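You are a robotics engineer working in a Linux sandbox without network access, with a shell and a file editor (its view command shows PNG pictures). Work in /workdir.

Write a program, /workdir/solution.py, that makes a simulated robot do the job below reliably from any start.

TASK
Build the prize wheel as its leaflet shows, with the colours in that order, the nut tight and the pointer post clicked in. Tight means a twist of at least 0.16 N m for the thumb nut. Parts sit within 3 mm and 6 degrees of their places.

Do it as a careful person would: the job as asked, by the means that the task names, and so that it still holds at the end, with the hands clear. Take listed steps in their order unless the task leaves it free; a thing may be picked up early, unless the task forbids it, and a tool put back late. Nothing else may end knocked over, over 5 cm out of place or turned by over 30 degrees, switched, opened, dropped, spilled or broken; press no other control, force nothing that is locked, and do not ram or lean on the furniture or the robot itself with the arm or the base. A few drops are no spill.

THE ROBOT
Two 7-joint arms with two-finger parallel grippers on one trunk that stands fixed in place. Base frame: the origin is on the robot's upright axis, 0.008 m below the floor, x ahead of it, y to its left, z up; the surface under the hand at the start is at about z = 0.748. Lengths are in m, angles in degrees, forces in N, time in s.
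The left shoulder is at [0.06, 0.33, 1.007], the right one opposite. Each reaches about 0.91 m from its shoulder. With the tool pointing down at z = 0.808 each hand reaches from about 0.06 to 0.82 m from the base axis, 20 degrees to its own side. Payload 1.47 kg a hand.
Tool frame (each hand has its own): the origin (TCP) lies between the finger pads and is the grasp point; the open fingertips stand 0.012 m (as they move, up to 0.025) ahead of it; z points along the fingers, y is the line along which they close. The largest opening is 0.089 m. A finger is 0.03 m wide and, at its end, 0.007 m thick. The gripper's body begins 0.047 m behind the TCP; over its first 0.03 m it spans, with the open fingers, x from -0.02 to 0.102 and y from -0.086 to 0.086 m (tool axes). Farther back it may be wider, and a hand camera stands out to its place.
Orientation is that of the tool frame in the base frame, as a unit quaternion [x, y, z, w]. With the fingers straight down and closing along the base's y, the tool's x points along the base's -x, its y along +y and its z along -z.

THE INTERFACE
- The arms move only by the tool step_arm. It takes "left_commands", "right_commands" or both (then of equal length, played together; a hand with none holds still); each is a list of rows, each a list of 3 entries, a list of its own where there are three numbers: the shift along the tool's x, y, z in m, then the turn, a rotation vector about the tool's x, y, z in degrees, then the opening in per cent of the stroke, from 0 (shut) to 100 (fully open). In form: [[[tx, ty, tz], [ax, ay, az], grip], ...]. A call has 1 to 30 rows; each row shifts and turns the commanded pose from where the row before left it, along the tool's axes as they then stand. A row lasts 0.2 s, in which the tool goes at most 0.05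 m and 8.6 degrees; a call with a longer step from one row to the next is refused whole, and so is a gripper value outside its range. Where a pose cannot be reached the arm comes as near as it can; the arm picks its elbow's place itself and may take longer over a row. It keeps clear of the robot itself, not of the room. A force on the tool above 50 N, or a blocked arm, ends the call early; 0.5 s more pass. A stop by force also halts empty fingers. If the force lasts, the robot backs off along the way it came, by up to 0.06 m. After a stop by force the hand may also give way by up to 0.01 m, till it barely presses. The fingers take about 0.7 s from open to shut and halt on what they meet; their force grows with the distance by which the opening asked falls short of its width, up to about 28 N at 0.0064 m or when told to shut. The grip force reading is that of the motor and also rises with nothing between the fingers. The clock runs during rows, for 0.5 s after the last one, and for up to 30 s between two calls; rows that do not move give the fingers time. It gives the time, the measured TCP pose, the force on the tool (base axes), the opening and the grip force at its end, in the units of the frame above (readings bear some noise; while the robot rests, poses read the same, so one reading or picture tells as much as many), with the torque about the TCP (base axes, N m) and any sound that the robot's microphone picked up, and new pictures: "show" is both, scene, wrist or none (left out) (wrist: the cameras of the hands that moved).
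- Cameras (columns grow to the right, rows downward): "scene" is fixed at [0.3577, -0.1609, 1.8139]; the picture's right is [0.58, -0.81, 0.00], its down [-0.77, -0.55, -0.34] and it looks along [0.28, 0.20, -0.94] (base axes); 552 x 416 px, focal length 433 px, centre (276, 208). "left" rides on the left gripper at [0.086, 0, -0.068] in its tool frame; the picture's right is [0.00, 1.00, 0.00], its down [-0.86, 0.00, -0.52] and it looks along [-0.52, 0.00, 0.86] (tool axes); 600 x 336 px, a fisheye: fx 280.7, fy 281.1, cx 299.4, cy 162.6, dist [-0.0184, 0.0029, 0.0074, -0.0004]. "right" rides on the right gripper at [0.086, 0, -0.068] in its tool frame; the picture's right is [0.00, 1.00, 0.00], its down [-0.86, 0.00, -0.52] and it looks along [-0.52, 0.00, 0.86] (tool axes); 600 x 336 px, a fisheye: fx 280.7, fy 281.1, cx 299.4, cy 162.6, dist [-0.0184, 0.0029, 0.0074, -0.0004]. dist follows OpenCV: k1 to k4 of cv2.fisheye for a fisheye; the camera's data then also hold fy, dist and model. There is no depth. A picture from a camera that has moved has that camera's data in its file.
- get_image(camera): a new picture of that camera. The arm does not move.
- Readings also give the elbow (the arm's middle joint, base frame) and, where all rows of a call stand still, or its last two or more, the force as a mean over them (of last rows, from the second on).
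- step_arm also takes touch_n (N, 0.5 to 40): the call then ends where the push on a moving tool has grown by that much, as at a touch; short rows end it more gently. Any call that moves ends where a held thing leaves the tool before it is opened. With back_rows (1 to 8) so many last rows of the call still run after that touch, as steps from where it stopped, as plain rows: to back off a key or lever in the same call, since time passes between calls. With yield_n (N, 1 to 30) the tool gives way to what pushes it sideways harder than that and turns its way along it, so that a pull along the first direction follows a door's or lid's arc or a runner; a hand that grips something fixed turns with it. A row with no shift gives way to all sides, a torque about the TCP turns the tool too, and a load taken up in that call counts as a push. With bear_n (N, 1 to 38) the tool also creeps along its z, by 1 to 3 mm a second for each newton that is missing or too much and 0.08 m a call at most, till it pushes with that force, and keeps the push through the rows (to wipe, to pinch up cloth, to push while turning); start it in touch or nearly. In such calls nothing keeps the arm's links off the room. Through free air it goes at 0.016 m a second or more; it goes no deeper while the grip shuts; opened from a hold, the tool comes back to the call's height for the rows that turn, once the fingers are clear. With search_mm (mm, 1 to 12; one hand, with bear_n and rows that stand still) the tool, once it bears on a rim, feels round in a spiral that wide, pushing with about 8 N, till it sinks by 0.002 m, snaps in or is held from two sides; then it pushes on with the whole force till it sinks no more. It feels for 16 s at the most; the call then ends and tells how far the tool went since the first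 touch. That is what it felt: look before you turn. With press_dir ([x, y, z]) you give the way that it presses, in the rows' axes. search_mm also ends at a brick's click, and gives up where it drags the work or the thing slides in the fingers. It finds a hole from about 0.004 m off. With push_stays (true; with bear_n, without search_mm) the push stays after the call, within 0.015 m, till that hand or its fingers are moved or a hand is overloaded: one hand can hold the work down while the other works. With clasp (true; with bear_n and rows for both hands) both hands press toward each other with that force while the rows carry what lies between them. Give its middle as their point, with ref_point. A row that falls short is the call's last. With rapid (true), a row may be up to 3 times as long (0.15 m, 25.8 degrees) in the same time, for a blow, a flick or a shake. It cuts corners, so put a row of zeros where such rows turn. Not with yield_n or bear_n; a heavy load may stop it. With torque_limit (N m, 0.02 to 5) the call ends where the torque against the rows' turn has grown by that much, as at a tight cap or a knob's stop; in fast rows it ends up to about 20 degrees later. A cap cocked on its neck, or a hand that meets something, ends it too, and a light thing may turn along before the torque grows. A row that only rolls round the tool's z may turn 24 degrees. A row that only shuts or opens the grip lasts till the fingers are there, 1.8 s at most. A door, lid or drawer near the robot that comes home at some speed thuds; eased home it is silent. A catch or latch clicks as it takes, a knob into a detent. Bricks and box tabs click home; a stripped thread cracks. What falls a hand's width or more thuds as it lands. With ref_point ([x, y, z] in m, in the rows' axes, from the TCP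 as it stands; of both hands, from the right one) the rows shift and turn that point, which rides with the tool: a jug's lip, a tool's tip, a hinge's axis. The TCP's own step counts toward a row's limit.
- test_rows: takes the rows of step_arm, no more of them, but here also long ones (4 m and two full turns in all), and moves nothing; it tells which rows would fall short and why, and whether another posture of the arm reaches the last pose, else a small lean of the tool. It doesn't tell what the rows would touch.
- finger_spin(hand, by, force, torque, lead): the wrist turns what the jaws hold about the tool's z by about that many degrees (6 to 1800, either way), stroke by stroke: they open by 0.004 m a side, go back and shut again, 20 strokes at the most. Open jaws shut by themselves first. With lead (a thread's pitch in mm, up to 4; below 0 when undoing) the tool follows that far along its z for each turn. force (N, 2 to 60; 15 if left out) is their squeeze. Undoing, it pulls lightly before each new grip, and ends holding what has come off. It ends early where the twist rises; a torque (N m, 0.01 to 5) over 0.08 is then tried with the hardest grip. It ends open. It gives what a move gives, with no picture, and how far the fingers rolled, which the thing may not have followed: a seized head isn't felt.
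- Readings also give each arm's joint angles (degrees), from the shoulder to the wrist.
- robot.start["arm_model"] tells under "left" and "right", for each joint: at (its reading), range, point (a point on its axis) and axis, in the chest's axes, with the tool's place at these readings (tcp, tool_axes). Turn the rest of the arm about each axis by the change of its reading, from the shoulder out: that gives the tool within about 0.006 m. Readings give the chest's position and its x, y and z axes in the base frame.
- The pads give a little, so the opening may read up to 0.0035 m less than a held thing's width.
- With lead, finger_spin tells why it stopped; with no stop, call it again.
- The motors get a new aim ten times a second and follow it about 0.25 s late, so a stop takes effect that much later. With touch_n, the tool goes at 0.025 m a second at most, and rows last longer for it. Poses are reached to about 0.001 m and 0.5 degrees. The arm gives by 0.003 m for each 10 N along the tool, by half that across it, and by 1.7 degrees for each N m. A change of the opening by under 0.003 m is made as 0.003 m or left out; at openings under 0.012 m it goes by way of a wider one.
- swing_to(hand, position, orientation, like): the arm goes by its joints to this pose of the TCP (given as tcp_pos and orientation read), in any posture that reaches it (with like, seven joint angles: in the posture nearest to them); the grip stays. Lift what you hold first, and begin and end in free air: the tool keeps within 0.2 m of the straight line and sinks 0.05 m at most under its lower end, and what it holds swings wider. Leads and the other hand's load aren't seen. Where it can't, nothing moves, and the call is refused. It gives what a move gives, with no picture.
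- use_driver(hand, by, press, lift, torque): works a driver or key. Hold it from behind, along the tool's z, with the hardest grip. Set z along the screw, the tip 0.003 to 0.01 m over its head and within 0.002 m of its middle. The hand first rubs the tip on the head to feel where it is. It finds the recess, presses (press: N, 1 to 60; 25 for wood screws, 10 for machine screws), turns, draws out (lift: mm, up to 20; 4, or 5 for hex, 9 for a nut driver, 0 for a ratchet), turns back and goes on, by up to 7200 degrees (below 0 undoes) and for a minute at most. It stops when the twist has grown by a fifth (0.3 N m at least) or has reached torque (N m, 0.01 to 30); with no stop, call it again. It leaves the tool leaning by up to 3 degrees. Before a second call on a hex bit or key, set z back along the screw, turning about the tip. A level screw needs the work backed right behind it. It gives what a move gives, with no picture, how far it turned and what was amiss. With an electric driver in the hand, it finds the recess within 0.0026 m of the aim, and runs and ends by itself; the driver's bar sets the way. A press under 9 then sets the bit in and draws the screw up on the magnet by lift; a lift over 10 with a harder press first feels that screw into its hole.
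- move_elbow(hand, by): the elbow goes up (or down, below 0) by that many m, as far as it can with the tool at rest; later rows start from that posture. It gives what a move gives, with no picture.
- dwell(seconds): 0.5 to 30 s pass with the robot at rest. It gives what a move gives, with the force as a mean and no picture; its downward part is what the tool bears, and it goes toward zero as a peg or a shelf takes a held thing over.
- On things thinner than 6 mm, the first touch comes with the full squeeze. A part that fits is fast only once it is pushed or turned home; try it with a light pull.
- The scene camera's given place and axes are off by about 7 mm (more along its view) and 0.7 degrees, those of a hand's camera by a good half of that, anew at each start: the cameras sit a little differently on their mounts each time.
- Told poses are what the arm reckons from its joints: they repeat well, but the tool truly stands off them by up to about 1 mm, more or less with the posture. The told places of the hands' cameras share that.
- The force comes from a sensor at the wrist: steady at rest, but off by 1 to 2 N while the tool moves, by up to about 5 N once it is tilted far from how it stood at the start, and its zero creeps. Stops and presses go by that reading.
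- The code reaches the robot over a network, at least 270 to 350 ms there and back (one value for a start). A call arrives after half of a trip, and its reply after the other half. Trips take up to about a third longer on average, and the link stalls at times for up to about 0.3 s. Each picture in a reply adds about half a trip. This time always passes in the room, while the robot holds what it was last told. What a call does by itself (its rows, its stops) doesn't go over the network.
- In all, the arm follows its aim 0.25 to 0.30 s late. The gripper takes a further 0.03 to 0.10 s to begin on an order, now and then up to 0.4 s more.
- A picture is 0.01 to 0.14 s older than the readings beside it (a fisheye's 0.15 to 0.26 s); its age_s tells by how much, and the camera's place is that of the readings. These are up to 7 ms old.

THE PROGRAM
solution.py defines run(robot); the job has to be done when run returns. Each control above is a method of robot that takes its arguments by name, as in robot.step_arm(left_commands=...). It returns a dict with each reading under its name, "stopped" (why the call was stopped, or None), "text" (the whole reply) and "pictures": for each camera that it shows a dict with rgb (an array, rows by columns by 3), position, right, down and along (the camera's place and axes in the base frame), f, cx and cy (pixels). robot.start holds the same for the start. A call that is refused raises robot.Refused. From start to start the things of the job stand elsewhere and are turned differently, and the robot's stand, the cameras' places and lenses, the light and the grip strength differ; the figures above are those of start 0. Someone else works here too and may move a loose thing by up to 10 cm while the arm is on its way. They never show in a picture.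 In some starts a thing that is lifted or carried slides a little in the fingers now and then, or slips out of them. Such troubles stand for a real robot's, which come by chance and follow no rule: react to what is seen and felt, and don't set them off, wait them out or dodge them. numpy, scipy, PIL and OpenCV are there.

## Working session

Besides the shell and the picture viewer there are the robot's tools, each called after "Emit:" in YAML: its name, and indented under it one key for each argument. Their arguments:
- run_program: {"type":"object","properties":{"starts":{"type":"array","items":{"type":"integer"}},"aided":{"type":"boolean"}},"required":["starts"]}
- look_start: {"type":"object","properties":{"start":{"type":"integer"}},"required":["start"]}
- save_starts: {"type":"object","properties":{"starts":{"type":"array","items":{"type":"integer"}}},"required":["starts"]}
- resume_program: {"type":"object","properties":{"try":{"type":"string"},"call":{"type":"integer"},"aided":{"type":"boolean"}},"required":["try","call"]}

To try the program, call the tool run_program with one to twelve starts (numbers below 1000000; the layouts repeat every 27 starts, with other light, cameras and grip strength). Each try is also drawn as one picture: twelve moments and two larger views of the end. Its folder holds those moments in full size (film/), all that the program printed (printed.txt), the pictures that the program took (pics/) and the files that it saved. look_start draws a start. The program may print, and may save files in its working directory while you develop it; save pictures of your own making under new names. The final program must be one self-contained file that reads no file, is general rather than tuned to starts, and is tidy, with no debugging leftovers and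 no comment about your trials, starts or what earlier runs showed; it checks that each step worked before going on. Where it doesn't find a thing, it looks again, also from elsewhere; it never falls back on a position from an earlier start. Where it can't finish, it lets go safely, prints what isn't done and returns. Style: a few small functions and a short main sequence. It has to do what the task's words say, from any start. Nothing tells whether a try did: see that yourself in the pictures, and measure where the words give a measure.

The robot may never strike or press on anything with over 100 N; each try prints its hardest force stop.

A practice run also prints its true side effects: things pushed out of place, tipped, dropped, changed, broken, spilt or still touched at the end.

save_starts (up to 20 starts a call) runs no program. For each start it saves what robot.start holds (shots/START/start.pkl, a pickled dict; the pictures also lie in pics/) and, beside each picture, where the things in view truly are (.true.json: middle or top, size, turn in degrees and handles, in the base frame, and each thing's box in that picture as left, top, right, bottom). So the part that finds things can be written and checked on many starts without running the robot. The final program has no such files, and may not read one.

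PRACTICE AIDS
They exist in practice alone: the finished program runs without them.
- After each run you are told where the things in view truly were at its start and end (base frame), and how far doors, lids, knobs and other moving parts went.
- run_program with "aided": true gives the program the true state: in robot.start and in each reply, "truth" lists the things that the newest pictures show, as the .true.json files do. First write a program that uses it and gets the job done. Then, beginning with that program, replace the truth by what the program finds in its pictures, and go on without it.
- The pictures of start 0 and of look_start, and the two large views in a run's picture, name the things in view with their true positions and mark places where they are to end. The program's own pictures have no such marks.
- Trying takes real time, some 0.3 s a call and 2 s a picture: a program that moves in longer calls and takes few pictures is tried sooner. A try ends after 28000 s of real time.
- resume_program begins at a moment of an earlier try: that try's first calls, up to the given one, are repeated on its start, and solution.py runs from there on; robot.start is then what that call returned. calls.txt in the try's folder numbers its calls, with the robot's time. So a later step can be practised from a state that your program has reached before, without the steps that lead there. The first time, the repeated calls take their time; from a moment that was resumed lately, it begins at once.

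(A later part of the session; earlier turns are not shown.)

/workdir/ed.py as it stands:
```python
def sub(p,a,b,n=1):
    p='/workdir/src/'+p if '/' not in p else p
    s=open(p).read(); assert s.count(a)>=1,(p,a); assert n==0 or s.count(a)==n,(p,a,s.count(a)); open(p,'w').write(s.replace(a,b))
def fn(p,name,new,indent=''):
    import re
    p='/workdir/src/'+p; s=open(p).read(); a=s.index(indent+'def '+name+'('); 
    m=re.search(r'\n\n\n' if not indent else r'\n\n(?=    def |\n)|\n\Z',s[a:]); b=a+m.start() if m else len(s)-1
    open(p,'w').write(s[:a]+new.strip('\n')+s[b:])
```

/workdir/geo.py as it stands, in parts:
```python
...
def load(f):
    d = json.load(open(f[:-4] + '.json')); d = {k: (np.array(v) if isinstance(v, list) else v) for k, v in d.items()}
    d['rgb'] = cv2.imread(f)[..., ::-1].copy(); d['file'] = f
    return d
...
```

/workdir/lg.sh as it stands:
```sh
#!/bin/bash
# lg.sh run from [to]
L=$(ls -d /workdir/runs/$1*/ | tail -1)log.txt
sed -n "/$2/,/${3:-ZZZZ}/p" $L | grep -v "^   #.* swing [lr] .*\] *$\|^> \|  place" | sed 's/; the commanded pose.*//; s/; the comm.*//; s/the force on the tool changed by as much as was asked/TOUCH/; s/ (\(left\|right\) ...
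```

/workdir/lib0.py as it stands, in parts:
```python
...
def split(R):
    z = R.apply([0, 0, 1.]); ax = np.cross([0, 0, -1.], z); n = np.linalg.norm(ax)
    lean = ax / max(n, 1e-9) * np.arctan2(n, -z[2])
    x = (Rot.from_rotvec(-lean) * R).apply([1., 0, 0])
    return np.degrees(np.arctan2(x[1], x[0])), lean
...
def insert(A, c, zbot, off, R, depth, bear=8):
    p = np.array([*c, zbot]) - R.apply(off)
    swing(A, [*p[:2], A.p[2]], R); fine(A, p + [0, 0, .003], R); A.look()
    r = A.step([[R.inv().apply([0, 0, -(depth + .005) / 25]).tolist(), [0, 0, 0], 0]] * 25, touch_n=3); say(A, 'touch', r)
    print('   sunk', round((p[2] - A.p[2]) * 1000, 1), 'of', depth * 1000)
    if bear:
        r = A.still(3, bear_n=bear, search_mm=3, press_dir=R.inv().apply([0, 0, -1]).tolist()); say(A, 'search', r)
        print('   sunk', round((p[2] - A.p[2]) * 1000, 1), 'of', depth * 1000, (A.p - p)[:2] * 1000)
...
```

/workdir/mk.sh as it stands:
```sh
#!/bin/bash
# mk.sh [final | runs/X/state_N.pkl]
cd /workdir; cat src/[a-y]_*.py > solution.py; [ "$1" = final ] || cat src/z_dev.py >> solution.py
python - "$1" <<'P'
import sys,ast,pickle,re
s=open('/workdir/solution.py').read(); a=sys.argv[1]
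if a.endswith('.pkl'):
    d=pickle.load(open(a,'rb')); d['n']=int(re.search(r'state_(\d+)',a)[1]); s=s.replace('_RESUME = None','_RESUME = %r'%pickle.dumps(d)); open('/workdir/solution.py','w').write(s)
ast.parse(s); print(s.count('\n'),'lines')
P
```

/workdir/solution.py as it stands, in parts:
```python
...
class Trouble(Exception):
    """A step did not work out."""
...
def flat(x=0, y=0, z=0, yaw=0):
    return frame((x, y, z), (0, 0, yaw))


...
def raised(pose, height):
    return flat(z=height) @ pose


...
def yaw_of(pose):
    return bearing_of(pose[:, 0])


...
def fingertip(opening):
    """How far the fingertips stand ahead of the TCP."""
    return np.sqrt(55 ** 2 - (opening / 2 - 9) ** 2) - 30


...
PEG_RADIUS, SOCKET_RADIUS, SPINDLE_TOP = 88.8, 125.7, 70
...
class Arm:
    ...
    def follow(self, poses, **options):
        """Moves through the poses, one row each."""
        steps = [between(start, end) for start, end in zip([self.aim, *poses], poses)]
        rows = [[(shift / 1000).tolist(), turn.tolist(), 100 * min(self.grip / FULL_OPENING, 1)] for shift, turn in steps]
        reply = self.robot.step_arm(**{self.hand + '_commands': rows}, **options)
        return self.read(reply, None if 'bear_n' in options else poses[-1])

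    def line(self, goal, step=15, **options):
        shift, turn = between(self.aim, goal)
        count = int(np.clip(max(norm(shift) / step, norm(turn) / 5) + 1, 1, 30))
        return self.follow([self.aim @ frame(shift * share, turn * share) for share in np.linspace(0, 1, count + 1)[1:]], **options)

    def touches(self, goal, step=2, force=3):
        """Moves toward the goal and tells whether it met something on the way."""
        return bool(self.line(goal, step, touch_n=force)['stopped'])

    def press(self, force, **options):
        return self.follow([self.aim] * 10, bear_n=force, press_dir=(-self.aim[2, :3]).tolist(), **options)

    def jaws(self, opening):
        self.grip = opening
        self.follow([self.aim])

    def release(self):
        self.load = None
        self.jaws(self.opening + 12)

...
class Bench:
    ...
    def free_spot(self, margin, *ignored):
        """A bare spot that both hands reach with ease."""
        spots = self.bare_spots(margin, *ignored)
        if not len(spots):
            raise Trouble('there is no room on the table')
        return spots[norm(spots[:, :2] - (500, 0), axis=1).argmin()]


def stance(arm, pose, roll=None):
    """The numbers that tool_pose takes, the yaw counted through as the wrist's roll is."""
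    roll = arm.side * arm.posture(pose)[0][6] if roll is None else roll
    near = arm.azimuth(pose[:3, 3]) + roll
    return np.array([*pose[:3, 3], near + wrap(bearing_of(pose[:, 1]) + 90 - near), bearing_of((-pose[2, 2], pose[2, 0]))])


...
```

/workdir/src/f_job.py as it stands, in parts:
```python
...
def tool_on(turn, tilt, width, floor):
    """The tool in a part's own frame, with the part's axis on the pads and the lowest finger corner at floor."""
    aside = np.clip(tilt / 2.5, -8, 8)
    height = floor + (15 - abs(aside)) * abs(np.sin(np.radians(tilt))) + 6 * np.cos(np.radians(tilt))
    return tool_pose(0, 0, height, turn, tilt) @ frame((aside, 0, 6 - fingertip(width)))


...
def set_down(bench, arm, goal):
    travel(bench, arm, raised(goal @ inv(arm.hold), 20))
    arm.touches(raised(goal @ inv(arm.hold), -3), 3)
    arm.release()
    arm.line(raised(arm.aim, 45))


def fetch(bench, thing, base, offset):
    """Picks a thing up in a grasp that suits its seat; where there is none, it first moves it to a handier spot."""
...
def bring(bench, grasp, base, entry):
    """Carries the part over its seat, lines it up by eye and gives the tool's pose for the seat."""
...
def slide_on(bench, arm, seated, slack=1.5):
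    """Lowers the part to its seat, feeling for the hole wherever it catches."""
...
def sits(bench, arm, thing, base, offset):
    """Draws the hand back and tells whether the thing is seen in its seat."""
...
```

```bash
cd /workdir && cat src/f_job.py src/z_dev.py
```

```text
# ---------------------------------------------------------------- taking hold

Grasp = namedtuple('Grasp', 'cost arm tool width goal')


def tool_on(turn, tilt, width, floor):
    """The tool in a part's own frame, with the part's axis on the pads and the lowest finger corner at floor."""
    aside = np.clip(tilt / 2.5, -8, 8)
    height = floor + (15 - abs(aside)) * abs(np.sin(np.radians(tilt))) + 6 * np.cos(np.radians(tilt))
    return tool_pose(0, 0, height, turn, tilt) @ frame((aside, 0, 6 - fingertip(width)))


def stand_off(pose, height=60):
    """Where the hand waits and looks, before and after it is at that pose."""
    return raised(pose, height) @ frame((0, 0, -25))


def strain(arm, pose):
    joints, _, spare = arm.posture(pose)
    roll, spare = abs(joints[6]), min(spare, arm.posture(stand_off(pose))[2] + 2)
    return np.inf if spare < 7 or roll > 160 else max(25 - spare, 0) / 2 + roll / 100 + max(roll - 125, 0) / 5


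def crowding(bench, arm, pose, opening, thing):
    points = arm.body(pose, opening)
    clearance = min(bench.clearance(points, thing), apply(pose, HAND_BODY)[:, 2].min() - bench.top - 10)
    return max(12 - clearance, 0) + 10 * max(3 - clearance, 0)


def best_grasp(bench, thing, base, offsets, tilts):
    """The easiest way to take a thing so that the same hand can put it at one of these offsets from the base."""
    options = []
    for arm in bench.arms:
        for turn, width, floor, drawback in thing.shape.grips:
            for tilt in tilts:
                tool = tool_on(turn, tilt, width, floor)
                cost = strain(arm, thing.pose @ tool) + abs(tilt) * (0.4 if tilt > 0 else 0.8)
                cost += drawback + apart(arm.pose, thing.pose) / 200
                if cost < np.inf:
                    options += [Grasp(cost + strain(arm, base @ offset @ tool) + abs(wrap(yaw_of(base @ offset) - yaw_of(thing.pose))) / 60,
                                      arm, tool, width, offset) for offset in offsets]
    best = Grasp(np.inf, None, None, None, None)
    for option in sorted(options, key=lambda option: option.cost):
        cost = option.cost
        for pose in (thing.pose, base @ option.goal):
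            if cost < best.cost:
                cost += crowding(bench, option.arm, pose @ option.tool, option.width + 14, thing)
        if cost < best.cost:
            best = option._replace(cost=cost)
    return best


def alike(thing, offset):
    """The offsets at which the thing looks the same as at this one."""
    return [offset @ flat(yaw=yaw) for yaw in range(0, 360, thing.shape.period or 30)]


def locate(bench, thing, grasp):
    """Looks at a thing from close by, or else seeks it everywhere. Tells whether it lay about where it was thought to."""
    expected = thing.pose
    go(bench, grasp.arm, stand_off(thing.pose @ grasp.tool, 110 if thing is bench.disc else 60))
    grasp.arm.grip = min(grasp.width + 50, FULL_OPENING)
    view = look(bench, grasp.arm)
    if thing is bench.post:
        found = fit([view], [bench.post, bench.holder], (5, 5, 0, 0, 0, 4)) > 0.3 and fit([view], [thing], (2, 2, 0, 0, 0, 4), bench.others()) > 0.3
    else:
        found = find(bench, thing, Plan([view], raised(expected, 8)[:3, 3], (thing.shape.radius + 110,) * 2), [view])
    if not found:
        seek(bench, thing)
    turned = abs(wrap(yaw_of(thing.pose) - yaw_of(expected), thing.shape.period or 1))
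    thing.pose = thing.pose @ flat(yaw=yaw_of(expected) - yaw_of(thing.pose) + wrap(yaw_of(thing.pose) - yaw_of(expected), thing.shape.period or 1))
    return found and apart(thing.pose, expected) < 10 and turned < 8


def seek(bench, thing):
    """Looks the whole table over again for all that is loose."""
    for aside in (240, 130, 350):
        views = [view for arm in bench.arms for view in overview(bench, arm, aside)]
        if thing not in find_all(bench, views, [loose for loose in bench.things if loose not in bench.built]):
            return
    raise Trouble(f'the {thing.name} is nowhere to be seen')


def pick(bench, thing, grasp):
    arm, pose = grasp.arm, thing.pose @ grasp.tool
    arm.grip = grasp.width + 14
    arm.line(raised(pose, thing.shape.height + 8))
    if arm.touches(pose, 4, 5) and arm.pose[2, 3] > pose[2, 3] + 3:
        raise Trouble(f'the fingers met something above the {thing.name}')
    arm.jaws(0)
    if not -6 < arm.opening - grasp.width < 3:
        raise Trouble(f'the fingers missed the {thing.name}')
    if thing.shape in (POST, POINTER):
        thing.pose = thing.pose @ flat(yaw=wrap(bearing_of(arm.pose[:, 1]) - yaw_of(thing.pose), 90))
    arm.load, arm.hold = thing, inv(arm.pose) @ thing.pose
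    arm.line(raised(arm.aim, 18), 5)


def set_down(bench, arm, goal):
    travel(bench, arm, raised(goal @ inv(arm.hold), 20))
    arm.touches(raised(goal @ inv(arm.hold), -3), 3)
    arm.release()
    arm.line(raised(arm.aim, 45))


def fetch(bench, thing, base, offset):
    """Picks a thing up in a grasp that suits its seat; where there is none, it first moves it to a handier spot."""
    all_tilts = (0, 10, 20, 30, 40, 50, -10)
    for _ in range(6):
        grasp = best_grasp(bench, thing, base.pose, alike(thing, offset), [0] if thing is bench.nut else all_tilts)
        spot = None
        if grasp.cost > 35 and thing is not bench.post:
            place = flat(*bench.free_spot(thing.shape.radius + 25, thing))
            relay = best_grasp(bench, thing, place, [flat(yaw=yaw) for yaw in range(0, 360, 45)], all_tilts)
            if relay.cost + 12 < grasp.cost:
                grasp, spot = relay, place
        if grasp.cost > 200:
            raise Trouble(f'the {thing.name} is out of reach')
        if locate(bench, thing, grasp):
            pick(bench, thing, grasp)
            if spot is None:
                return grasp
            set_down(bench, grasp.arm, spot @ grasp.goal)
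    raise Trouble(f'the {thing.name} could not be taken')


# ---------------------------------------------------------------- putting together

def track(bench, view, base):
    """Corrects the place of what is built so far from the part of it that the next thing goes on."""
    if base in bench.wheel():
        match = fit([view], bench.wheel(), (3, 3, 0, 0, 0, 8), bench.others())
        shift = frame((bench.disc.pose - bench.foot.pose)[:3, 3] * (1, 1, 0))
        for thing in set(bench.built) - set(bench.wheel()):
            thing.pose = shift @ thing.pose
        return match
    return fit([view], [base], (3, 3, 0, 0, 0, 2), bench.others())


def check_hold(bench, view, grasp):
    """Measures how the part really sits in the fingers."""
    arm, thing = grasp.arm, grasp.arm.load
    pads = thing.pose @ flat(z=grasp.tool[2, 3] - 12, yaw=bearing_of(grasp.tool[:, 1]) + 90)
    match = fit([view], [thing], (3, 2, 0, 0, 0, 6 if thing.shape.period else 0), pivot=pads)
    arm.hold = inv(arm.pose) @ thing.pose
    return match


def bring(bench, grasp, base, entry):
    """Carries the part over its seat, lines it up by eye and gives the tool's pose for the seat."""
    arm = grasp.arm
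    view = look(bench, arm, raised(base.pose @ grasp.goal @ inv(arm.hold), entry + 22))
    check_hold(bench, view, grasp)
    if arm.load is not bench.disc:
        track(bench, view, base)
    seated = base.pose @ grasp.goal @ inv(arm.hold)
    arm.line(raised(seated, entry + 5), 6)
    return seated


def slide_on(bench, arm, seated, slack=1.5):
    """Lowers the part to its seat, feeling for the hole wherever it catches."""
    for _ in range(4):
        arm.touches(raised(arm.aim, seated[2, 3] - arm.aim[2, 3] - 2))
        if arm.pose[2, 3] > seated[2, 3] + slack:
            arm.press(4, search_mm=3)
        if arm.pose[2, 3] < seated[2, 3] + slack:
            return
    raise Trouble(f'the {arm.load.name} does not go on')


def lay_in(bench, arm, seated):
    arm.touches(raised(seated, -1), 1.5, 2)


def screw_on(bench, arm, seated):
    """Starts the nut on its thread in one long turn, then spins it down till it is tight."""
    start = flat(yaw=arm.azimuth(seated[:3, 3]) + 140 - yaw_of(seated))
    axis = flat(*(seated @ arm.hold)[:3, 3])
    arm.line(raised(arm.aim, 10))
    travel(bench, arm, axis @ start @ inv(axis) @ arm.aim)
    slide_on(bench, arm, raised(seated, 7.5), 2)
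    for _ in range(2):
        axis = flat(*arm.load.pose[:3, 3])
        arm.follow([about(axis, (0, 0, 0, 0, 0, -turn)) @ arm.aim for turn in range(10, 141, 10)], bear_n=4, torque_limit=0.2)
    if not arm.touches(raised(arm.aim, 3), 0.5):
        raise Trouble('the nut did not take the thread')
    arm.release()
    for _ in range(3):
        reply = arm.read(arm.robot.finger_spin(hand=arm.hand, by=1080, lead=1.25, torque=0.22))
        if reply['stopped']:
            break
    if 'rose to the torque' not in (reply['stopped'] or '') or arm.pose[2, 3] > seated[2, 3] + 3:
        raise Trouble('the nut is not tight')


def click_in(bench, arm, seated):
    """Stands the post in its socket, then takes it by the tenon and presses on its shoulders till it clicks."""
    slide_on(bench, arm, seated, 9)
    post, hold = arm.load, arm.hold
    clicked = 'heard' in arm.press(12, yield_n=1.5)['text']
    arm.release()
    _, _, _, yaw, tilt = stance(arm, arm.pose)
    tenon = flat(*post.pose[:3, 3]) @ tool_on(yaw, tilt, 9.3, 56)
    arm.line(raised(tenon, 8))
    arm.jaws(11)
    arm.touches(raised(tenon, -15))
    for force in (28, 38):
        clicked = clicked or 'heard' in arm.press(force, yield_n=1.5)['text']
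    if not clicked:
        raise Trouble('the post did not click')


def sits(bench, arm, thing, base, offset):
    """Draws the hand back and tells whether the thing is seen in its seat."""
    if arm.load:
        arm.release()
    arm.line(raised(arm.aim, 30), 8)
    arm.grip = FULL_OPENING
    arm.line(stand_off(arm.aim, 30), 20)
    view = look(bench, arm)
    thing.pose = base.pose @ offset
    track(bench, view, base if thing is not bench.disc else thing)
    match = fit([view], [thing], (4, 4, 0, 0, 0, 8 if thing.shape.period else 0), bench.others())
    shift, turn = between(base.pose @ offset, thing.pose)
    return match > 0.3 and norm(shift) < 2.5 and norm(turn) < 5


def assemble(bench, thing, base, offset, entry, put=slide_on):
    """Brings a thing to an offset from the base. It first meets its counterpart at entry above that seat."""
    grasp = fetch(bench, thing, base, offset)
    put(bench, grasp.arm, bring(bench, grasp, base, entry))
    if not sits(bench, grasp.arm, thing, base, offset):
        print(f'the {thing.name} is not in its seat')
    bench.built.append(thing)


def build(bench):
    survey(bench)
    colours = read_leaflet(bench)
    assemble(bench, bench.bearing, bench.foot, flat(z=16), SPINDLE_TOP - 16)
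    assemble(bench, bench.disc, bench.foot, flat(z=26), SPINDLE_TOP - 26)
    for field, colour in enumerate(colours):
        wedge = min((wedge for wedge in bench.wedges if wedge.colour == colour and wedge not in bench.built),
                    key=lambda wedge: apart(wedge.pose, bench.foot.pose))
        assemble(bench, wedge, bench.disc, flat(yaw=45 * field) @ flat(PEG_RADIUS + 0.5, z=5), 6, lay_in)
    assemble(bench, bench.cover, bench.disc, flat(z=13), SPINDLE_TOP - 39)
    assemble(bench, bench.nut, bench.disc, flat(z=31.5), SPINDLE_TOP - 57.5, screw_on)
    assemble(bench, bench.post, bench.foot, flat(SOCKET_RADIUS, z=8), 15, click_in)
    assemble(bench, bench.pointer, bench.post, flat(z=56, yaw=180), 13)


def run(robot):
    bench = Bench(robot)
    try:
        build(bench)
    except Trouble as trouble:
        print('Not done:', trouble)
        return
    for arm in bench.arms:
        park(bench, arm)


# ================= development only =================
import pickle, time, traceback, os
np.set_printoptions(suppress=True, precision=1, linewidth=220)
_D = dict(n=0, t=0, truth=[], log=None, bench=None, img={}, depth=0)
def LOG(*a):
    if _D['log'] is None: _D['log'] = open('log.txt', 'w')
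    print(*a, file=_D['log'], flush=True)
class _Robot:
    def __init__(s, r): s.r = r; s.start = r.start; s.Refused = r.Refused
    def __getattr__(s, name):
        def call(**kw):
            _D['n'] += 1
            hand = kw.get('hand') or ('left' if 'left_commands' in kw else 'right')
            opts = {k: v for k, v in kw.items() if k not in ('hand', 'left_commands', 'right_commands', 'position', 'orientation', 'like', 'press_dir')}
            try: r = getattr(s.r, name)(**kw)
            except s.Refused as e:
                LOG('   #', _D['n'], name, hand, 'REFUSED', e, kw); raise
            _D['pics'] = _D.get('pics', 0) + len(r.get('pictures') or ())
            if r.get('truth'): _D['truth'] = r['truth']
            if 'time_s' not in r: return r
            ex = [l[:150] for l in r['text'].split('\n') if l and not l.startswith(('left_', 'right_', 'chest', 'time_s', 'picture', 'truth')) and 'joints allow' not in l]
            LOG('   #', _D['n'], r['time_s'], name[:5], hand[0], len(kw.get(hand + '_commands', [])) or '', opts or '', np.array(r[hand + '_tcp_pos']) * 1000, 'F', r[hand + '_ft_force'], 'Tz', r[hand + '_wrist_torque'][2], 'w', round(r[hand + '_grip_width'] * 1000, 1),
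                np.int32(r[hand + '_joint angles']) if name == 'swing_to' else '', ex or '')
            if any('heard' in l for l in ex): print('#', _D['n'], [l for l in ex if 'heard' in l])
            return r
        return call
def _true(thing):
    best = None
    for t in _D['truth']:
        n = t['name']
        if not all(w in n for w in thing.name.split()) or (thing.name == 'pointer' and 'post' in n): continue
        c = np.array(t['centre']) * 1000; p = flat(c[0], c[1], t['foot_top_z'][0] * 1000, t['yaw'] + 90)
        p = p @ (flat(-30.3) if 'foot' in n else flat(28.8) if 'wedge' in n else flat(yaw=180) @ flat(-20.3) if n == 'red pointer' else flat())
        if best is None or apart(p, thing.pose) < best[0]: best = apart(p, thing.pose), p, t
    if best is None: return ''
    return f"err {(thing.pose - best[1])[:3, 3]} {wrap(yaw_of(thing.pose) - yaw_of(best[1]), thing.shape.period or .01):.1f} tilt {best[2]['tilt']}"
_view_init = View.__init__
def _vi(self, picture, arm):
    _view_init(self, picture, arm); self.state = dict(mount=arm.mount.copy(), bias=arm.bias.copy(), pose=arm.pose, opening=arm.opening, hand=arm.hand, lens={k: v for k, v in picture.items() if k != 'rgb'})
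View.__init__ = _vi
_fit = fit
def fit(views, things, spread, others=(), pivot=None, **kw):
    if len(views) == 1 and _D['bench']:
        b = _D['bench']; _D.setdefault('fits', []).append(dict(n=_D['n'], pic=_D['pics'], arm=views[0].state, things=[b.things.index(t) for t in things], poses=[t.pose for t in b.things],
                                                               spread=spread, others=[b.things.index(t) for t in others], pivot=pivot, truth=_D['truth'], top=b.top))
    p0 = things[0].pose; pv = p0 if pivot is None else pivot
    q = _fit(views, things, spread, others, pivot, **kw)
    LOG('  fit', things[0].name, len(things), round(q, 2), *between(pv, things[0].pose @ inv(p0) @ pv), 'at', things[0].pose[:3, 3], round(yaw_of(things[0].pose), 1), _true(things[0]) if len(views) == 1 else '', views[0].mount.round(2).tolist() if kw else '')
    if len(views) == 1:
        v = views[0]; key = _D['n']
        if key not in _D['img']:
            img = ((v.lens['rgb'][..., ::-1] / 255.) ** .75 * 255).astype(np.uint8); img[v.clear == 0] = img[v.clear == 0] * (1, .7, .7)
            _D['img'] = {key: cv2.resize(img, None, fx=2, fy=2, interpolation=cv2.INTER_CUBIC)}; col = (255, 0, 255)
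        else: col = (255, 255, 0)
        img = _D['img'][key]
        for u in (v.project(visible_edges(v, things, others)[0]) + .5) * 2 - .5: cv2.circle(img, (int(round(u[0])), int(round(u[1]))), 1, col, -1)
        cv2.imwrite(f'fit_{key:03d}.jpg', img[::-1, ::-1][:, 200:1000])
    return q
_best_place = Plan.best_place
def _bp(self, shape, colour, *a):
    r = _best_place(self, shape, colour, *a); LOG('  place', colour, round(shape.radius), round(float(r[0]), 2), np.array(r[1:])); return r
Plan.best_place = _bp
def _wrap(name):
    f = globals()[name]
    def g(*a, **k):
        what = ' '.join(x.name if isinstance(x, Thing) else x.hand for x in a if isinstance(x, (Thing, Arm)))
        t = time.process_time(); LOG('>', name, what)
        if isinstance(a[0], Bench): _D['bench'] = a[0]
        if name == 'assemble': _save(a[0])
        try: r = f(*a, **k)
        except Trouble as e:
            if not getattr(e, 'said', 0): e.said = 1; LOG('! TROUBLE', name, what, e); print('#', _D['n'], 'trouble in', name, what, '-', str(e)[:120])
            raise
        if name == 'read_leaflet': _D['colours'] = r
        if isinstance(r, Grasp): LOG('<', name, what, round(r.cost, 1), r.arm and (r.arm.hand, round(bearing_of(r.tool[:, 1]) + 90), round(bearing_of((-r.tool[2, 2], r.tool[2, 0])))), 'cpu', round(time.process_time() - t, 1))
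        elif isinstance(r, (bool, np.bool_, float, str)) or name == 'read_leaflet': LOG('<', name, what, r)
        return r
    globals()[name] = g
def _save(b):
    pickle.dump(dict(colours=_D.get('colours'), top=b.top, axes=b.axes, hw=b.half_width, poses=[t.pose for t in b.things], built=[b.things.index(t) for t in b.built],
                     arms=[(a.mount, a.bias, a.table_tone) for a in b.arms]), open(f"state_{_D['n']:03d}.pkl", 'wb'))
for _n in 'survey feel_table calibrate read_leaflet assemble fetch best_grasp locate seek pick set_down bring slide_on lay_in screw_on click_in sits'.split(): _wrap(_n)
_check_hold = check_hold
def check_hold(bench, view, grasp):
    thing = grasp.arm.load; p = thing.pose
    pads = thing.pose @ flat(z=grasp.tool[2, 3] - 12, yaw=bearing_of(grasp.tool[:, 1]) + 90)
    q = _fit([view], [thing], (6, 2, 6, 0, 10, 10 if thing.shape.period else 0), pivot=pads)
    LOG('  free', thing.name, round(q, 2), *between(pads, thing.pose @ inv(p) @ pads), 'hold', grasp.arm.hold[:3, 3]); thing.pose = p
    return _check_hold(bench, view, grasp)
_RESUME = None
if _RESUME:
    _S = pickle.loads(_RESUME); _todo = _S['built'][1:]; _assemble = assemble
    def survey(b):
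        b.top, b.axes, b.half_width = _S['top'], _S['axes'], _S['hw']
        for t, p in zip(b.things, _S['poses']): t.pose = p
        for a, v in zip(b.arms, _S['arms']): a.mount, a.bias, a.table_tone = v
        _D['n'] = _S['n']
    def read_leaflet(b): return _S.get('colours') or ['red', 'yellow', 'blue', 'green'] * 2
    def assemble(b, *a, **k):
        if _todo: b.built.append(b.things[_todo.pop(0)])
        else: _assemble(b, *a, **k)
_run = run
def run(robot):
    try: _run(_Robot(robot))
    except Exception: LOG(traceback.format_exc()); print(traceback.format_exc()[-700:])
    pickle.dump(_D.get('fits'), open('fits.pkl', 'wb'))
    print('calls', _D['n'], 'cpu', round(time.process_time()))
```

```bash
cd /workdir && ls runs && W=230 ./lg.sh 015 "assemble post" | head -80; cat runs/015*/printed.txt | tail -20
```

```text
003_start0
004_start0
005_start0
006_start0
007_start0
008_start0
009_start0
010_start0
011_start10
011_start12
011_start14
011_start15
011_start18
011_start2
011_start22
011_start25
011_start4
011_start7
012_start2
013_start2
014_start2
015_start2
< best_grasp post 6.5 (right, 0, 10) cpu 0.0
# 375 874.8 r 2 show: wrist [ 758.2 -214.3 895.7] F [0.3, -0.4, -0.3] Tz 0.0 w 68.3 
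 fit post 2 0.67 [-0. -0.6 0. ] [ 0. 0. -0.1] at [ 761.8 -214.9 751.9] -2.3 err [-0.2 0.1 0.9] -0.3 tilt 0 
 fit post 1 0.62 [ 0. -0.1 0. ] [0. 0. 0.6] at [ 761.9 -215. 751.9] -1.7 err [-0.1 -0. 0.9] 0.3 tilt 0 
< locate post True
# 376 876.8 r 1 [ 762.7 -214.8 888.3] F [0.3, -0.4, -0.3] Tz 0.0 w 31.6 
# 377 881.6 r 20 touch_n: 5 [ 761.6 -214.7 810.6] F [0.6, -0.4, -0.2] Tz 0.0 w 31.6 
# 378 883.0 r 1 [ 761.5 -214.7 810.6] F [0.5, -0.3, -0.2] Tz 0.0 w 18.0 
# 379 884.7 r 4 [ 761.6 -214.9 828.8] F [0.4, -0.5, -1.0] Tz 0.0 w 18.0 
< fetch post foot 6.5 (right, 0, 10) cpu 0.2
# 381 887.2 r 2 show: wrist [ 757. -103.7 852. ] F [0.3, -0.3, -0.7] Tz -0.01 w 18.0 
 free post 0.82 [ 0.5 -0.1 1. ] [ 0. -0.1 0. ] hold [-9.8 0.4 57.9]
 fit post 1 0.76 [-0.4 -0.2 0. ] [0. 0. 1.6] at [ 756.9 -104.1 793.3] -0.8 err [-0.1 -0.1 0.3] 2.2 tilt 0 
 fit foot 1 0.47 [ 0.7 -0.9 0. ] [0. 0. 0.1] at [ 632.3 -100. 747.9] -2.1 err [ 0.6 -0.1 0.9] -0.1 tilt 0 
# 382 888.9 r 3 [ 757.7 -104.4 834.5] F [0.4, -0.4, -0.6] Tz 0.0 w 18.0 
# 383 891.1 r 12 touch_n: 3 [ 758.2 -104.5 825.3] F [0.7, -0.6, -1.0] Tz 0.0 w 18.0 [row 7: TOUCH
# 384 909.3 r 10 bear_n: 4, search_mm: 3 [ 757.1 -105.8 815.9] F [1.9, -1.3, 2.3] Tz 0.01 w 18.0 [went: [-0.0014, -0.0014, 0.0001]]
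# 385 912.2 r 10 bear_n: 12, yield_n: 1.5 [ 757.8 -105.5 815.8] F [0.8, -0.4, 11.4] Tz 0.0 w 18.0 
# 386 914.3 r 1 [ 757.3 -105.4 815.8] F [0.3, -0.4, -0.4] Tz 0.0 w 29.9 
# 387 915.7 r 3 [ 756.8 -105.6 837.2] F [0.3, -0.5, -0.5] Tz 0.0 w 29.9 
# 388 917.5 r 1 [ 757.1 -105.9 837.9] F [0.2, -0.2, -0.2] Tz 0.0 w 17.7 
# 389 918.9 r 12 touch_n: 3 [ 757.3 -105.9 837.9] F [0.4, -0.1, 0.3] Tz 0.0 w 17.7 [row 3: TOUCH
# 390 921.7 r 10 bear_n: 28, yield_n: 1.5 [ 757.5 -104.5 836. ] F [-0.2, -0.6, 26.5] Tz 0.01 w 18.0 [heard: snap]
# 391 923.4 r 4 [ 755.6 -109.4 836.1] F [11.4, 0.4, -0.4] Tz -0.06 w 18.0 
# 392 924.8 r 3 [ 748.3 -106.7 892.9] F [0.0, -0.5, -0.8] Tz 0.0 w 88.4 
# 393 926.1 r 2 show: wrist [ 748.6 -106.8 893.3] F [0.3, -0.5, -0.4] Tz 0.0 w 88.4 
 fit foot 1 0.5 [-1.5 0.4 0. ] [ 0. 0. -2.5] at [630.8 -99.6 747.9] -4.6 err [0.1 1.3 0.9] -0.6 tilt 0 
 fit post 1 0.62 [-1.2 -5.1 0. ] [ 0. 0. -4.9] at [ 756.5 -109.8 755.9] -7.0 err [-0.5 0.2 -0.1] -3.0 tilt 0 
< sits right post foot True
< best_grasp pointer 35.9 (right, 270, 20) cpu 0.1
< best_grasp pointer 2.2 (right, 0, 0) cpu 0.1
# 396 930.6 r 2 show: wrist [ 729.2 -387.4 860.1] F [0.2, -0.4, -0.5] Tz -0.01 w 73.6 
 fit pointer 1 0.73 [ 1.5 -0.5 0. ] [0. 0. 2.] at [ 728.3 -388. 747.9] -16.0 err [-0.1 -0.6 0.9] -0.0 tilt 0 
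< locate pointer True
# 397 932.9 r 5 [ 728.4 -387.6 799. ] F [0.4, -0.4, -0.3] Tz -0.01 w 37.6 
# 398 935.2 r 7 touch_n: 5 [ 728.7 -387.8 774.8] F [0.5, -0.7, -0.4] Tz -0.01 w 37.6 
# 399 936.6 r 1 [ 728.7 -387.8 774.8] F [0.5, -0.7, -0.3] Tz -0.02 w 24.0 
# 400 938.2 r 4 [ 728.3 -387.7 793.5] F [0.4, -0.5, -0.6] Tz -0.02 w 24.0 
# 406 949.3 r 8 touch_n: 3 [480.4 10.8 774.7] F [0.5, -0.5, 0.2] Tz -0.02 w 24.0 [row 8: TOUCH
# 407 950.6 r 1 [479.7 10.2 774.8] F [0.5, -0.3, -0.3] Tz -0.01 w 36.4 
# 408 952.4 r 4 [480.4 9.8 819.8] F [0.3, -0.4, -0.3] Tz -0.02 w 36.4 
< best_grasp pointer 17.0 (right, 180, 10) cpu 0.1
# 411 959.8 r 2 show: wrist [483.7 10.2 862. ] F [0.4, -0.6, -0.5] Tz -0.04 w 74.5 
 fit pointer 1 0.74 [ 1.7 -0.4 0. ] [0. 0. 0.1] at [480.4 10.7 747.9] 0.1 err [ 0.7 -0.3 0.9] 0.1 tilt 0 
< locate pointer True
# 412 962.2 r 5 [479.4 10. 800.3] F [0.3, -0.6, -0.5] Tz -0.03 w 38.4 
# 413 964.4 r 7 touch_n: 5 [480. 10.5 777.1] F [0.6, -0.6, -0.2] Tz -0.03 w 38.4 
# 414 965.9 r 1 [480. 10.5 777.3] F [0.5, -0.7, -0.2] Tz -0.03 w 24.0 
# 415 967.5 r 4 [479.6 9.9 794.8] F [0.4, -0.7, -0.6] Tz -0.04 w 24.0 
< fetch pointer post 17.0 (right, 180, 10) cpu 1.2
# 423 980.8 r 2 show: wrist [ 756.6 -109.6 875.6] F [0.5, -0.5, -0.2] Tz -0.01 w 24.0 
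 free pointer 0.56 [-1.7 -0.4 -2. ] [ 0. -1.1 1.5] hold [-5.5 0.1 28.9]
 fit pointer 1 0.51 [-0.3 -0.3 0. ] [-0. 0. 1.] at [ 756. -109.9 846.2] 173.8 err [-0.2 -0.5 0.2] 0.8 tilt 0 
 fit post 1 0.66 [0.3 0. 0. ] [0. 0. 1.] at [ 756.8 -109.8 755.9] -6.0 err [-0.2 0.2 -0.1] -2.0 tilt 0 
# 424 982.4 r 3 [ 757.1 -109.4 858.8] F [0.4, -0.3, -0.3] Tz -0.01 w 24.0 
# 425 984.5 r 11 touch_n: 3 [ 757.1 -109.6 852.6] F [0.5, -0.8, -0.1] Tz 0.01 w 24.0 [row 6: TOUCH
# 426 988.4 r 10 bear_n: 4, search_mm: 3 [ 756.9 -109.9 841.4] F [0.8, -0.2, 0.9] Tz 0.0 w 24.0 [went: [-0.0004, -0.0003, -0.0113], row 10: it sank and bears again, or is held from two sides
# 427 989.8 r 1 [ 756.9 -109.8 841.3] F [0.5, -0.5, -0.1] Tz 0.01 w 36.4 
# 428 991.5 r 4 [ 756.7 -109.6 871.5] F [0.5, -0.4, -0.2] Tz 0.0 w 36.4 
# 429 993.1 r 3 [ 752.5 -108.8 926.2] F [0.4, -0.4, 0.0] Tz 0.0 w 88.4 
# 430 994.3 r 2 show: wrist [ 752.4 -108.9 926. ] F [0.5, -0.5, -0.4] Tz 0.0 w 88.4 
 fit post 1 0 [ 0. -0. 0.] [0. 0. 0.] at [ 756.8 -109.8 755.9] -6.0 err [-0.2 0.2 -0.1] -2.0 tilt 0 
 fit pointer 1 0.7 [-0.1 0. 0. ] [ 0. 0. -1.2] at [ 756.9 -109.8 811.9] 172.8 err [-0.2 -0.4 -0.1] -0.2 tilt 0 
< sits right pointer post True
# 390 ['heard: snap']
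calls 433 cpu 2
```

View /workdir/start0/pics/000_scene.png

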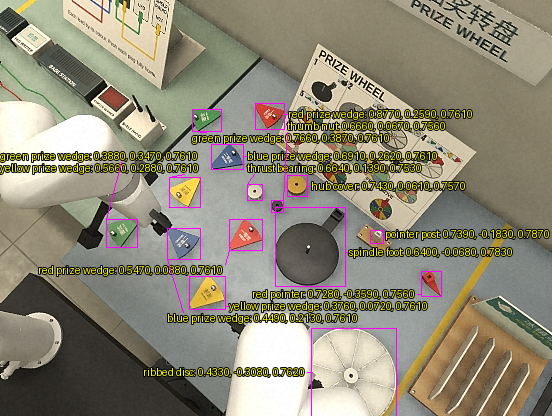

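```bash
cd /workdir && cat > e1.py <<'E'
from ed import *
fn('f_job.py','click_in','''
def click_in(bench, arm, seated):
    """Presses the post home. Where the fingers slide along it instead, they press on the shoulders beside its tenon."""
    slide_on(bench, arm, seated, 12)
    post = arm.load
    tenon = flat(*post.pose[:3, 3]) @ tool_on(*stance(arm, arm.pose)[3:], 9.3, 56)
    if 'heard' in arm.press(32, yield_n=1.5)['text']:
        return
    arm.release()
    arm.line(raised(tenon, 14))
    arm.jaws(13)
    arm.touches(raised(tenon, -15))
    clicked = any('heard' in arm.press(38, yield_n=1.5)['text'] for _ in range(2))
    arm.jaws(30)
    if not clicked:
        raise Trouble('the post did not click')
''')
fn('f_job.py','assemble','''
def let_go(bench):
    """Puts down what a hand still holds and lifts both hands clear."""
    for arm in bench.arms:
        if arm.load:
            arm.line(raised(arm.aim, max(bench.top + SPINDLE_TOP + 15 - arm.load.pose[2, 3], 0)), 5)
            set_down(bench, arm, flat(*bench.free_spot(arm.load.shape.radius + 15, arm.load), yaw_of(arm.load.pose)))
        elif arm.pose[2, 3] < bench.top + 160:
            arm.release()
            arm.line(raised(arm.aim, 60))


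def assemble(bench, thing, base, offset, entry, put=slide_on):
    """Brings a thing to an offset from the base. It first meets its counterpart at entry above that seat."""
    for _ in range(4):
        try:
            grasp = fetch(bench, thing, base, offset)
            put(bench, grasp.arm, bring(bench, grasp, base, entry))
            if not sits(bench, grasp.arm, thing, base, offset):
                print(f'the {thing.name} is not in its seat')
            return bench.built.append(thing)
        except Trouble as trouble:
            print('Trying again:', trouble)
            let_go(bench)
            thing.pose = flat(*thing.pose[:2, 3], bench.top, yaw_of(thing.pose))
    raise Trouble(f'the {thing.name} is not in its seat')
''')
E
python e1.py && ./mk.sh && python - <<'E'
import sys; sys.path.insert(0,'/workdir')
import solution as s, numpy as np
print(s.tool_on(0,10,9.3,56)[:3,3], s.tool_on(0,10,18,32)[:3,3], s.fingertip(9.3), s.fingertip(18))
E
```

```text
1085 lines
[ 0.7  0.  83.1] [ 0.6  0.  59.2] 24.827707411490408 25.0
```

```bash
cd /workdir && grep -E "^ *(38[4-9]|390)\b" runs/015*/calls.txt | cut -c1-300; grep -E "# 38[4-8] " runs/015*/log.txt | cut -c1-600; ls runs/015*/
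```

```text
384 909.3 s step_arm
385 912.2 s step_arm
386 914.3 s step_arm
387 915.7 s step_arm
388 917.5 s step_arm
389 918.9 s step_arm
390 921.7 s step_arm
   # 384 909.3 step_ r 10 {'bear_n': 4, 'search_mm': 3} [ 757.1 -105.8  815.9] F [1.9, -1.3, 2.3] Tz 0.01 w 18.0  ['the right tool went since the first touch: [-0.0014, -0.0014, 0.0001]']
   # 385 912.2 step_ r 10 {'bear_n': 12, 'yield_n': 1.5} [ 757.8 -105.5  815.8] F [0.8, -0.4, 11.4] Tz 0.0 w 18.0  
   # 386 914.3 step_ r 1  [ 757.3 -105.4  815.8] F [0.3, -0.4, -0.4] Tz 0.0 w 29.9  
   # 387 915.7 step_ r 3  [ 756.8 -105.6  837.2] F [0.3, -0.5, -0.5] Tz 0.0 w 29.9  
   # 388 917.5 step_ r 1  [ 757.1 -105.9  837.9] F [0.2, -0.2, -0.2] Tz 0.0 w 17.7  
calls.txt
film
film.png
fit_375.jpg
fit_381.jpg
fit_393.jpg
fit_396.jpg
fit_411.jpg
fit_423.jpg
fit_430.jpg
fits.pkl
log.txt
pics
printed.txt
solution.py
state_373.pkl
state_393.pkl
```

```bash
cd /workdir && grep -A22 "^def click_in" runs/015*/solution.py; grep -A8 "^def tool_on" runs/015*/solution.py; python - <<'E'
import sys; sys.path.insert(0,'/workdir')
import solution as s, numpy as np
print(s.flat(757,-105,757.1)@s.tool_on(-1.0,10.0,9.3,56))
E
```

```text
def click_in(bench, arm, seated):
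    """Stands the post in its socket, then takes it by the tenon and presses on its shoulders till it clicks."""
    slide_on(bench, arm, seated, 9)
    post, hold = arm.load, arm.hold
    clicked = 'heard' in arm.press(12, yield_n=1.5)['text']
    arm.release()
    _, _, _, yaw, tilt = stance(arm, arm.pose)
    tenon = flat(*post.pose[:3, 3]) @ tool_on(yaw, tilt, 9.3, 56)
    arm.line(raised(tenon, 8))
    arm.jaws(11)
    arm.touches(raised(tenon, -15))
    for force in (28, 38):
        clicked = clicked or 'heard' in arm.press(force, yield_n=1.5)['text']
    if not clicked:
        raise Trouble('the post did not click')


def sits(bench, arm, thing, base, offset):
    """Draws the hand back and tells whether the thing is seen in its seat."""
    if arm.load:
        arm.release()
    arm.line(raised(arm.aim, 30), 8)
    arm.grip = FULL_OPENING
def tool_on(turn, tilt, width, floor):
    """The tool in a part's own frame, with the part's axis on the pads and the lowest finger corner at floor."""
    aside = np.clip(tilt / 2.5, -8, 8)
    height = floor + (15 - abs(aside)) * abs(np.sin(np.radians(tilt))) + 6 * np.cos(np.radians(tilt))
    return tool_pose(0, 0, height, turn, tilt) @ frame((aside, 0, 6 - fingertip(width)))


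def stand_off(pose, height=60):
    """Where the hand waits and looks, before and after it is at that pose."""
[[   1.    -0.     0.2  757.7]
 [  -0.    -1.    -0.  -105. ]
 [   0.2    0.    -1.   840.2]
 [   0.     0.     0.     1. ]]
```

```bash
cd /workdir && grep -E "# (374|380|39[0-5]|42[0-2]) " runs/015*/log.txt | cut -c1-400; grep -rh "joints allow" runs/*/printed.txt runs/*/log.txt 2>/dev/null | cut -c1-400 | head -8
```

```text
   # 374 873.4 swing r   [ 758.3 -214.5  895.6] F [0.9, -0.3, -0.1] Tz 0.01 w 88.4 [10 45  0 65 -1 59 12] 
   # 380 886.0 swing r   [ 757.1 -103.7  850.9] F [0.2, 0.1, -0.5] Tz -0.02 w 18.0 [19 55  0 55 -3 60 22] 
   # 390 921.7 step_ r 10 {'bear_n': 28, 'yield_n': 1.5} [ 757.5 -104.5  836. ] F [-0.2, -0.6, 26.5] Tz 0.01 w 18.0  ['heard: snap']
   # 391 923.4 step_ r 4  [ 755.6 -109.4  836.1] F [11.4, 0.4, -0.4] Tz -0.06 w 18.0  
   # 392 924.8 step_ r 3  [ 748.3 -106.7  892.9] F [0.0, -0.5, -0.8] Tz 0.0 w 88.4  
   # 393 926.1 step_ r 2 {'show': 'wrist'} [ 748.6 -106.8  893.3] F [0.3, -0.5, -0.4] Tz 0.0 w 88.4  
   # 394 927.8 swing r   [ 738.3 -248.7  876.7] F [0.2, -1.2, -0.6] Tz 0.01 w 88.4 [ 8 44 -1 68  0 62 16] 
   # 395 929.1 swing r   [ 728.6 -389.2  860. ] F [0.4, -1.2, -0.5] Tz -0.01 w 88.4 [-4 47  0 65  0 67 10] 
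   # 420 976.7 swing r   [701.3 -85.2 884.4] F [0.9, 0.0, -0.1] Tz 0.0 w 24.0 [ 19  39   0  76   1  53 -10] 
   # 421 978.5 swing r   [ 756.5 -109.4  887.4] F [0.7, -0.3, -0.6] Tz 0.0 w 24.0 [20 52 -2 53 -2 64 26] 
   # 422 979.5 swing r   [ 756.8 -109.5  875.9] F [0.5, -0.5, 0.1] Tz 0.0 w 24.0 [20 53 -2 54 -2 62 26] 
right joints allow a turn about the tool's z of: [360.0, -40.0]
["right joints allow a turn about the tool's z of: [220.0, -220.0]", "stopped in row 15 (right hand): the force on the tool changed by as much as was asked; the commanded pose now lies on the row's line, as far along as the tool got"]
["right joints allow a turn about the tool's z of: [220.0, -180.0]", "stopped in row 10 (right hand): the force on the tool changed by as much as was asked; the commanded pose now lies on the row's line, as far along as the tool got"]
["right joints allow a turn about the tool's z of: [220.0, -180.0]", "stopped in row 9 (right hand): the force on the tool changed by as much as was asked; the commanded pose now lies on the row's line, as far along as the tool got"]
["right joints allow a turn about the tool's z of: [220.0, -180.0]", "stopped in row 9 (right hand): the force on the tool changed by as much as was asked; the commanded pose now lies on the row's line, as far along as the tool got"]
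```

```bash
cd /workdir && ./mk.sh runs/015_start2/state_373.pkl && cat >> solution.py <<'E'
def click_in(bench, arm, seated):
    slide_on(bench, arm, seated, 12)
    r = arm.press(32, yield_n=1.5); print([l for l in r['text'].split('\n') if not l.startswith(('left','chest'))])
    arm.release()
    r = arm.follow([arm.aim]*2); print(arm.pose[:3,3])
    arm.line(raised(arm.aim, 3)); print(arm.pose[:3,3])
    arm.line(raised(arm.aim, 3)); print(arm.pose[:3,3])
    arm.line(raised(arm.aim, 30)); print(arm.pose[:3,3])
    raise KeyError
E
head -3 runs/015*/calls.txt
```

```text
1085 lines
1 2.0 s swing_to
2 4.0 s swing_to
3 6.0 s swing_to
```

Emit:
resume_program:
  try: "015_start2"
  call: 373
  aided: true

```text
start 2: the program ran to its end; ended at 902 s after 16 calls; force stops 0; side effects: none; picture: runs/016_start2/film.png
truly, at the start (base frame, m): spindle foot middle [0.662, -0.101, 0.782], turned -92.0 degrees; thrust bearing middle [0.771, 0.002, 0.752], turned 87.0 degrees; ribbed disc middle [0.515, -0.326, 0.761], turned 104.0 degrees; red prize wedge middle [0.674, 0.18, 0.76], turned -77.0 degrees; yellow prize wedge middle [0.459, -0.083, 0.76], turned -73.0 degrees; blue prize wedge middle [0.519, 0.082, 0.76], turned -105.0 degrees; green prize wedge middle [0.694, 0.342, 0.76], turned 166.0 degrees; red prize wedge middle [0.64, 0.078, 0.76], turned -97.0 degrees; yellow prize wedge middle [0.399, 0.209, 0.76], turned -145.0 degrees; blue prize wedge middle [0.891, 0.237, 0.76], turned -18.0 degrees; green prize wedge middle [0.563, 0.184, 0.76], turned -9.0 degrees; hub cover middle [0.786, 0.067, 0.756], turned 89.0 degrees; red pointer middle [0.748, -0.393, 0.755], turned 74.0 degrees; thumb nut middle [0.607, 0.296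, 0.755], turned 160.0 degrees; pointer post middle [0.762, -0.215, 0.786], turned -92.0 degrees; yellow plug middle [0.453, 0.564, 0.754], turned 178.0 degrees
truly, at the end (base frame, m): spindle foot middle [0.662, -0.101, 0.782], turned -93.0 degrees; ribbed disc middle [0.632, -0.1, 0.787], turned 91.0 degrees; red prize wedge middle [0.572, -0.1, 0.791], turned 91.0 degrees; yellow prize wedge middle [0.674, -0.056, 0.791], turned -44.0 degrees; blue prize wedge middle [0.631, -0.039, 0.791], turned 1.0 degrees; green prize wedge middle [0.674, -0.142, 0.791], turned -134.0 degrees; red prize wedge middle [0.692, -0.099, 0.791], turned -90.0 degrees; yellow prize wedge middle [0.589, -0.143, 0.791], turned 136.0 degrees; blue prize wedge middle [0.632, -0.16, 0.791], turned -180.0 degrees; green prize wedge middle [0.588, -0.057, 0.791], turned 45.0 degrees; hub cover middle [0.631, -0.1, 0.795], turned 90.0 degrees; red pointer middle [0.748, -0.393, 0.755], turned 74.0 degrees; thumb nut middle [0.632, -0.1, 0.813], turned -68.0 degrees; pointer post middle [0.759, -0.106, 0.79], turned -93.0 degrees; prize wheel leaflet middle [0.921, -0.082, 0.88], turned -92.0 degrees; blue plug middle [0.406, 0.497, 0.753], turned 178.0 degrees
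# 384 ['heard: snap']
['time_s: 895.0', 'right_tcp_pos: [0.7587, -0.1047, 0.814]', 'right_orientation: [0.995, -0.024, 0.094, 0.002]', 'right_ft_force: [-2.0, -1.0, 30.0]', 'right_mean force: [-4.47, -2.31, 22.12]', 'right_wrist_torque: [0.06, 0.07, 0.04]', 'right_grip_width: 0.018', 'right_grasp_force: 27.9', 'right_joint angles: [19.6, 57.2, -1.3, 58.6, -3.4, 54.3, 23.5]', 'right_elbow: [0.3189, -0.239, 1.1221]', "right joints allow a turn about the tool's z of: [170.0, -210.0]", 'heard: snap']
[ 758.6 -104.7  813.9]
[ 750.7 -104.9  787. ]
[ 749.9 -105.3  786.4]
[ 751.7 -107.1  818.8]
on.py", line 971, in run
    build(bench)
    ~~~~~^^^^^^^
  File "solution.py", line 964, in build
    assemble(bench, bench.post, bench.foot, flat(SOCKET_RADIUS, z=8), 15, click_in)
    ~~~~~~~~^^^^^^^^^^^^^^^^^^^^^^^^^^^^^^^^^^^^^^^^^^^^^^^^^^^^^^^^^^^^^^^^^^^^^^^
  File "solution.py", line 1079, in assemble
    else: _assemble(b, *a, **k)
          ~~~~~~~~~^^^^^^^^^^^^
  File "solution.py", line 1048, in g
    try: r = f(*a, **k)
             ~^^^^^^^^^
  File "solution.py", line 942, in assemble
    put(bench, grasp.arm, bring(bench, grasp, base, entry))
    ~~~^^^^^^^^^^^^^^^^^^^^^^^^^^^^^^^^^^^^^^^^^^^^^^^^^^^^
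  File "solution.py", line 1094, in click_in
    raise KeyError
KeyError

calls 389 cpu 1
```

```bash
cd /workdir && W=200 ./lg.sh 016 "# 382" | head; ./mk.sh runs/015_start2/state_373.pkl && cat >> solution.py <<'E'
def click_in(bench, arm, seated):
    slide_on(bench, arm, seated, 12)
    r = arm.follow([raised(arm.aim, -0.5 * k) for k in range(1, 16)], bear_n=32, yield_n=1.5, press_dir=(-arm.aim[2, :3]).tolist()); print([l for l in r['text'].split('\n') if not l.startswith(('left','chest'))])
    arm.release()
    r = arm.follow([arm.aim]*2); print(arm.pose[:3,3])
    arm.line(raised(arm.aim, 3)); print(arm.pose[:3,3])
    arm.line(raised(arm.aim, 3)); print(arm.pose[:3,3])
    arm.line(raised(arm.aim, 30)); print(arm.pose[:3,3])
    raise SystemExit
E
```

```text
# 382 888.9 r 3 [ 758.4 -104.1 835.7] F [0.3, -0.4, -0.7] Tz 0.0 w 18.0 
# 383 892.2 r 12 touch_n: 3 [ 758.6 -104.6 816. ] F [0.5, -0.4, -0.1] Tz 0.01 w 18.0 [row 12: TOUCH
# 384 895.0 r 10 bear_n: 32, yield_n: 1.5 [ 758.7 -104.7 814. ] F [-2.0, -1.0, 30.0] Tz 0.04 w 18.0 [heard: snap]
# 385 897.1 r 1 [ 758.6 -104.7 813.9] F [0.3, -0.5, -0.3] Tz 0.0 w 29.9 
# 386 898.4 r 2 [ 758.6 -104.7 813.9] F [0.4, -0.4, -0.5] Tz 0.0 w 29.9 
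# 387 899.5 r 1 [ 750.7 -104.9 787. ] F [0.8, 2.2, 1.8] Tz 0.05 w 30.4 
# 388 900.5 r 1 [ 749.9 -105.3 786.4] F [2.6, 3.2, -1.8] Tz 0.07 w 30.8 
# 389 902.0 r 3 [ 751.7 -107.1 818.8] F [0.6, -0.2, -0.5] Tz -0.02 w 29.9 
Traceback (most recent call last):
1085 lines
```

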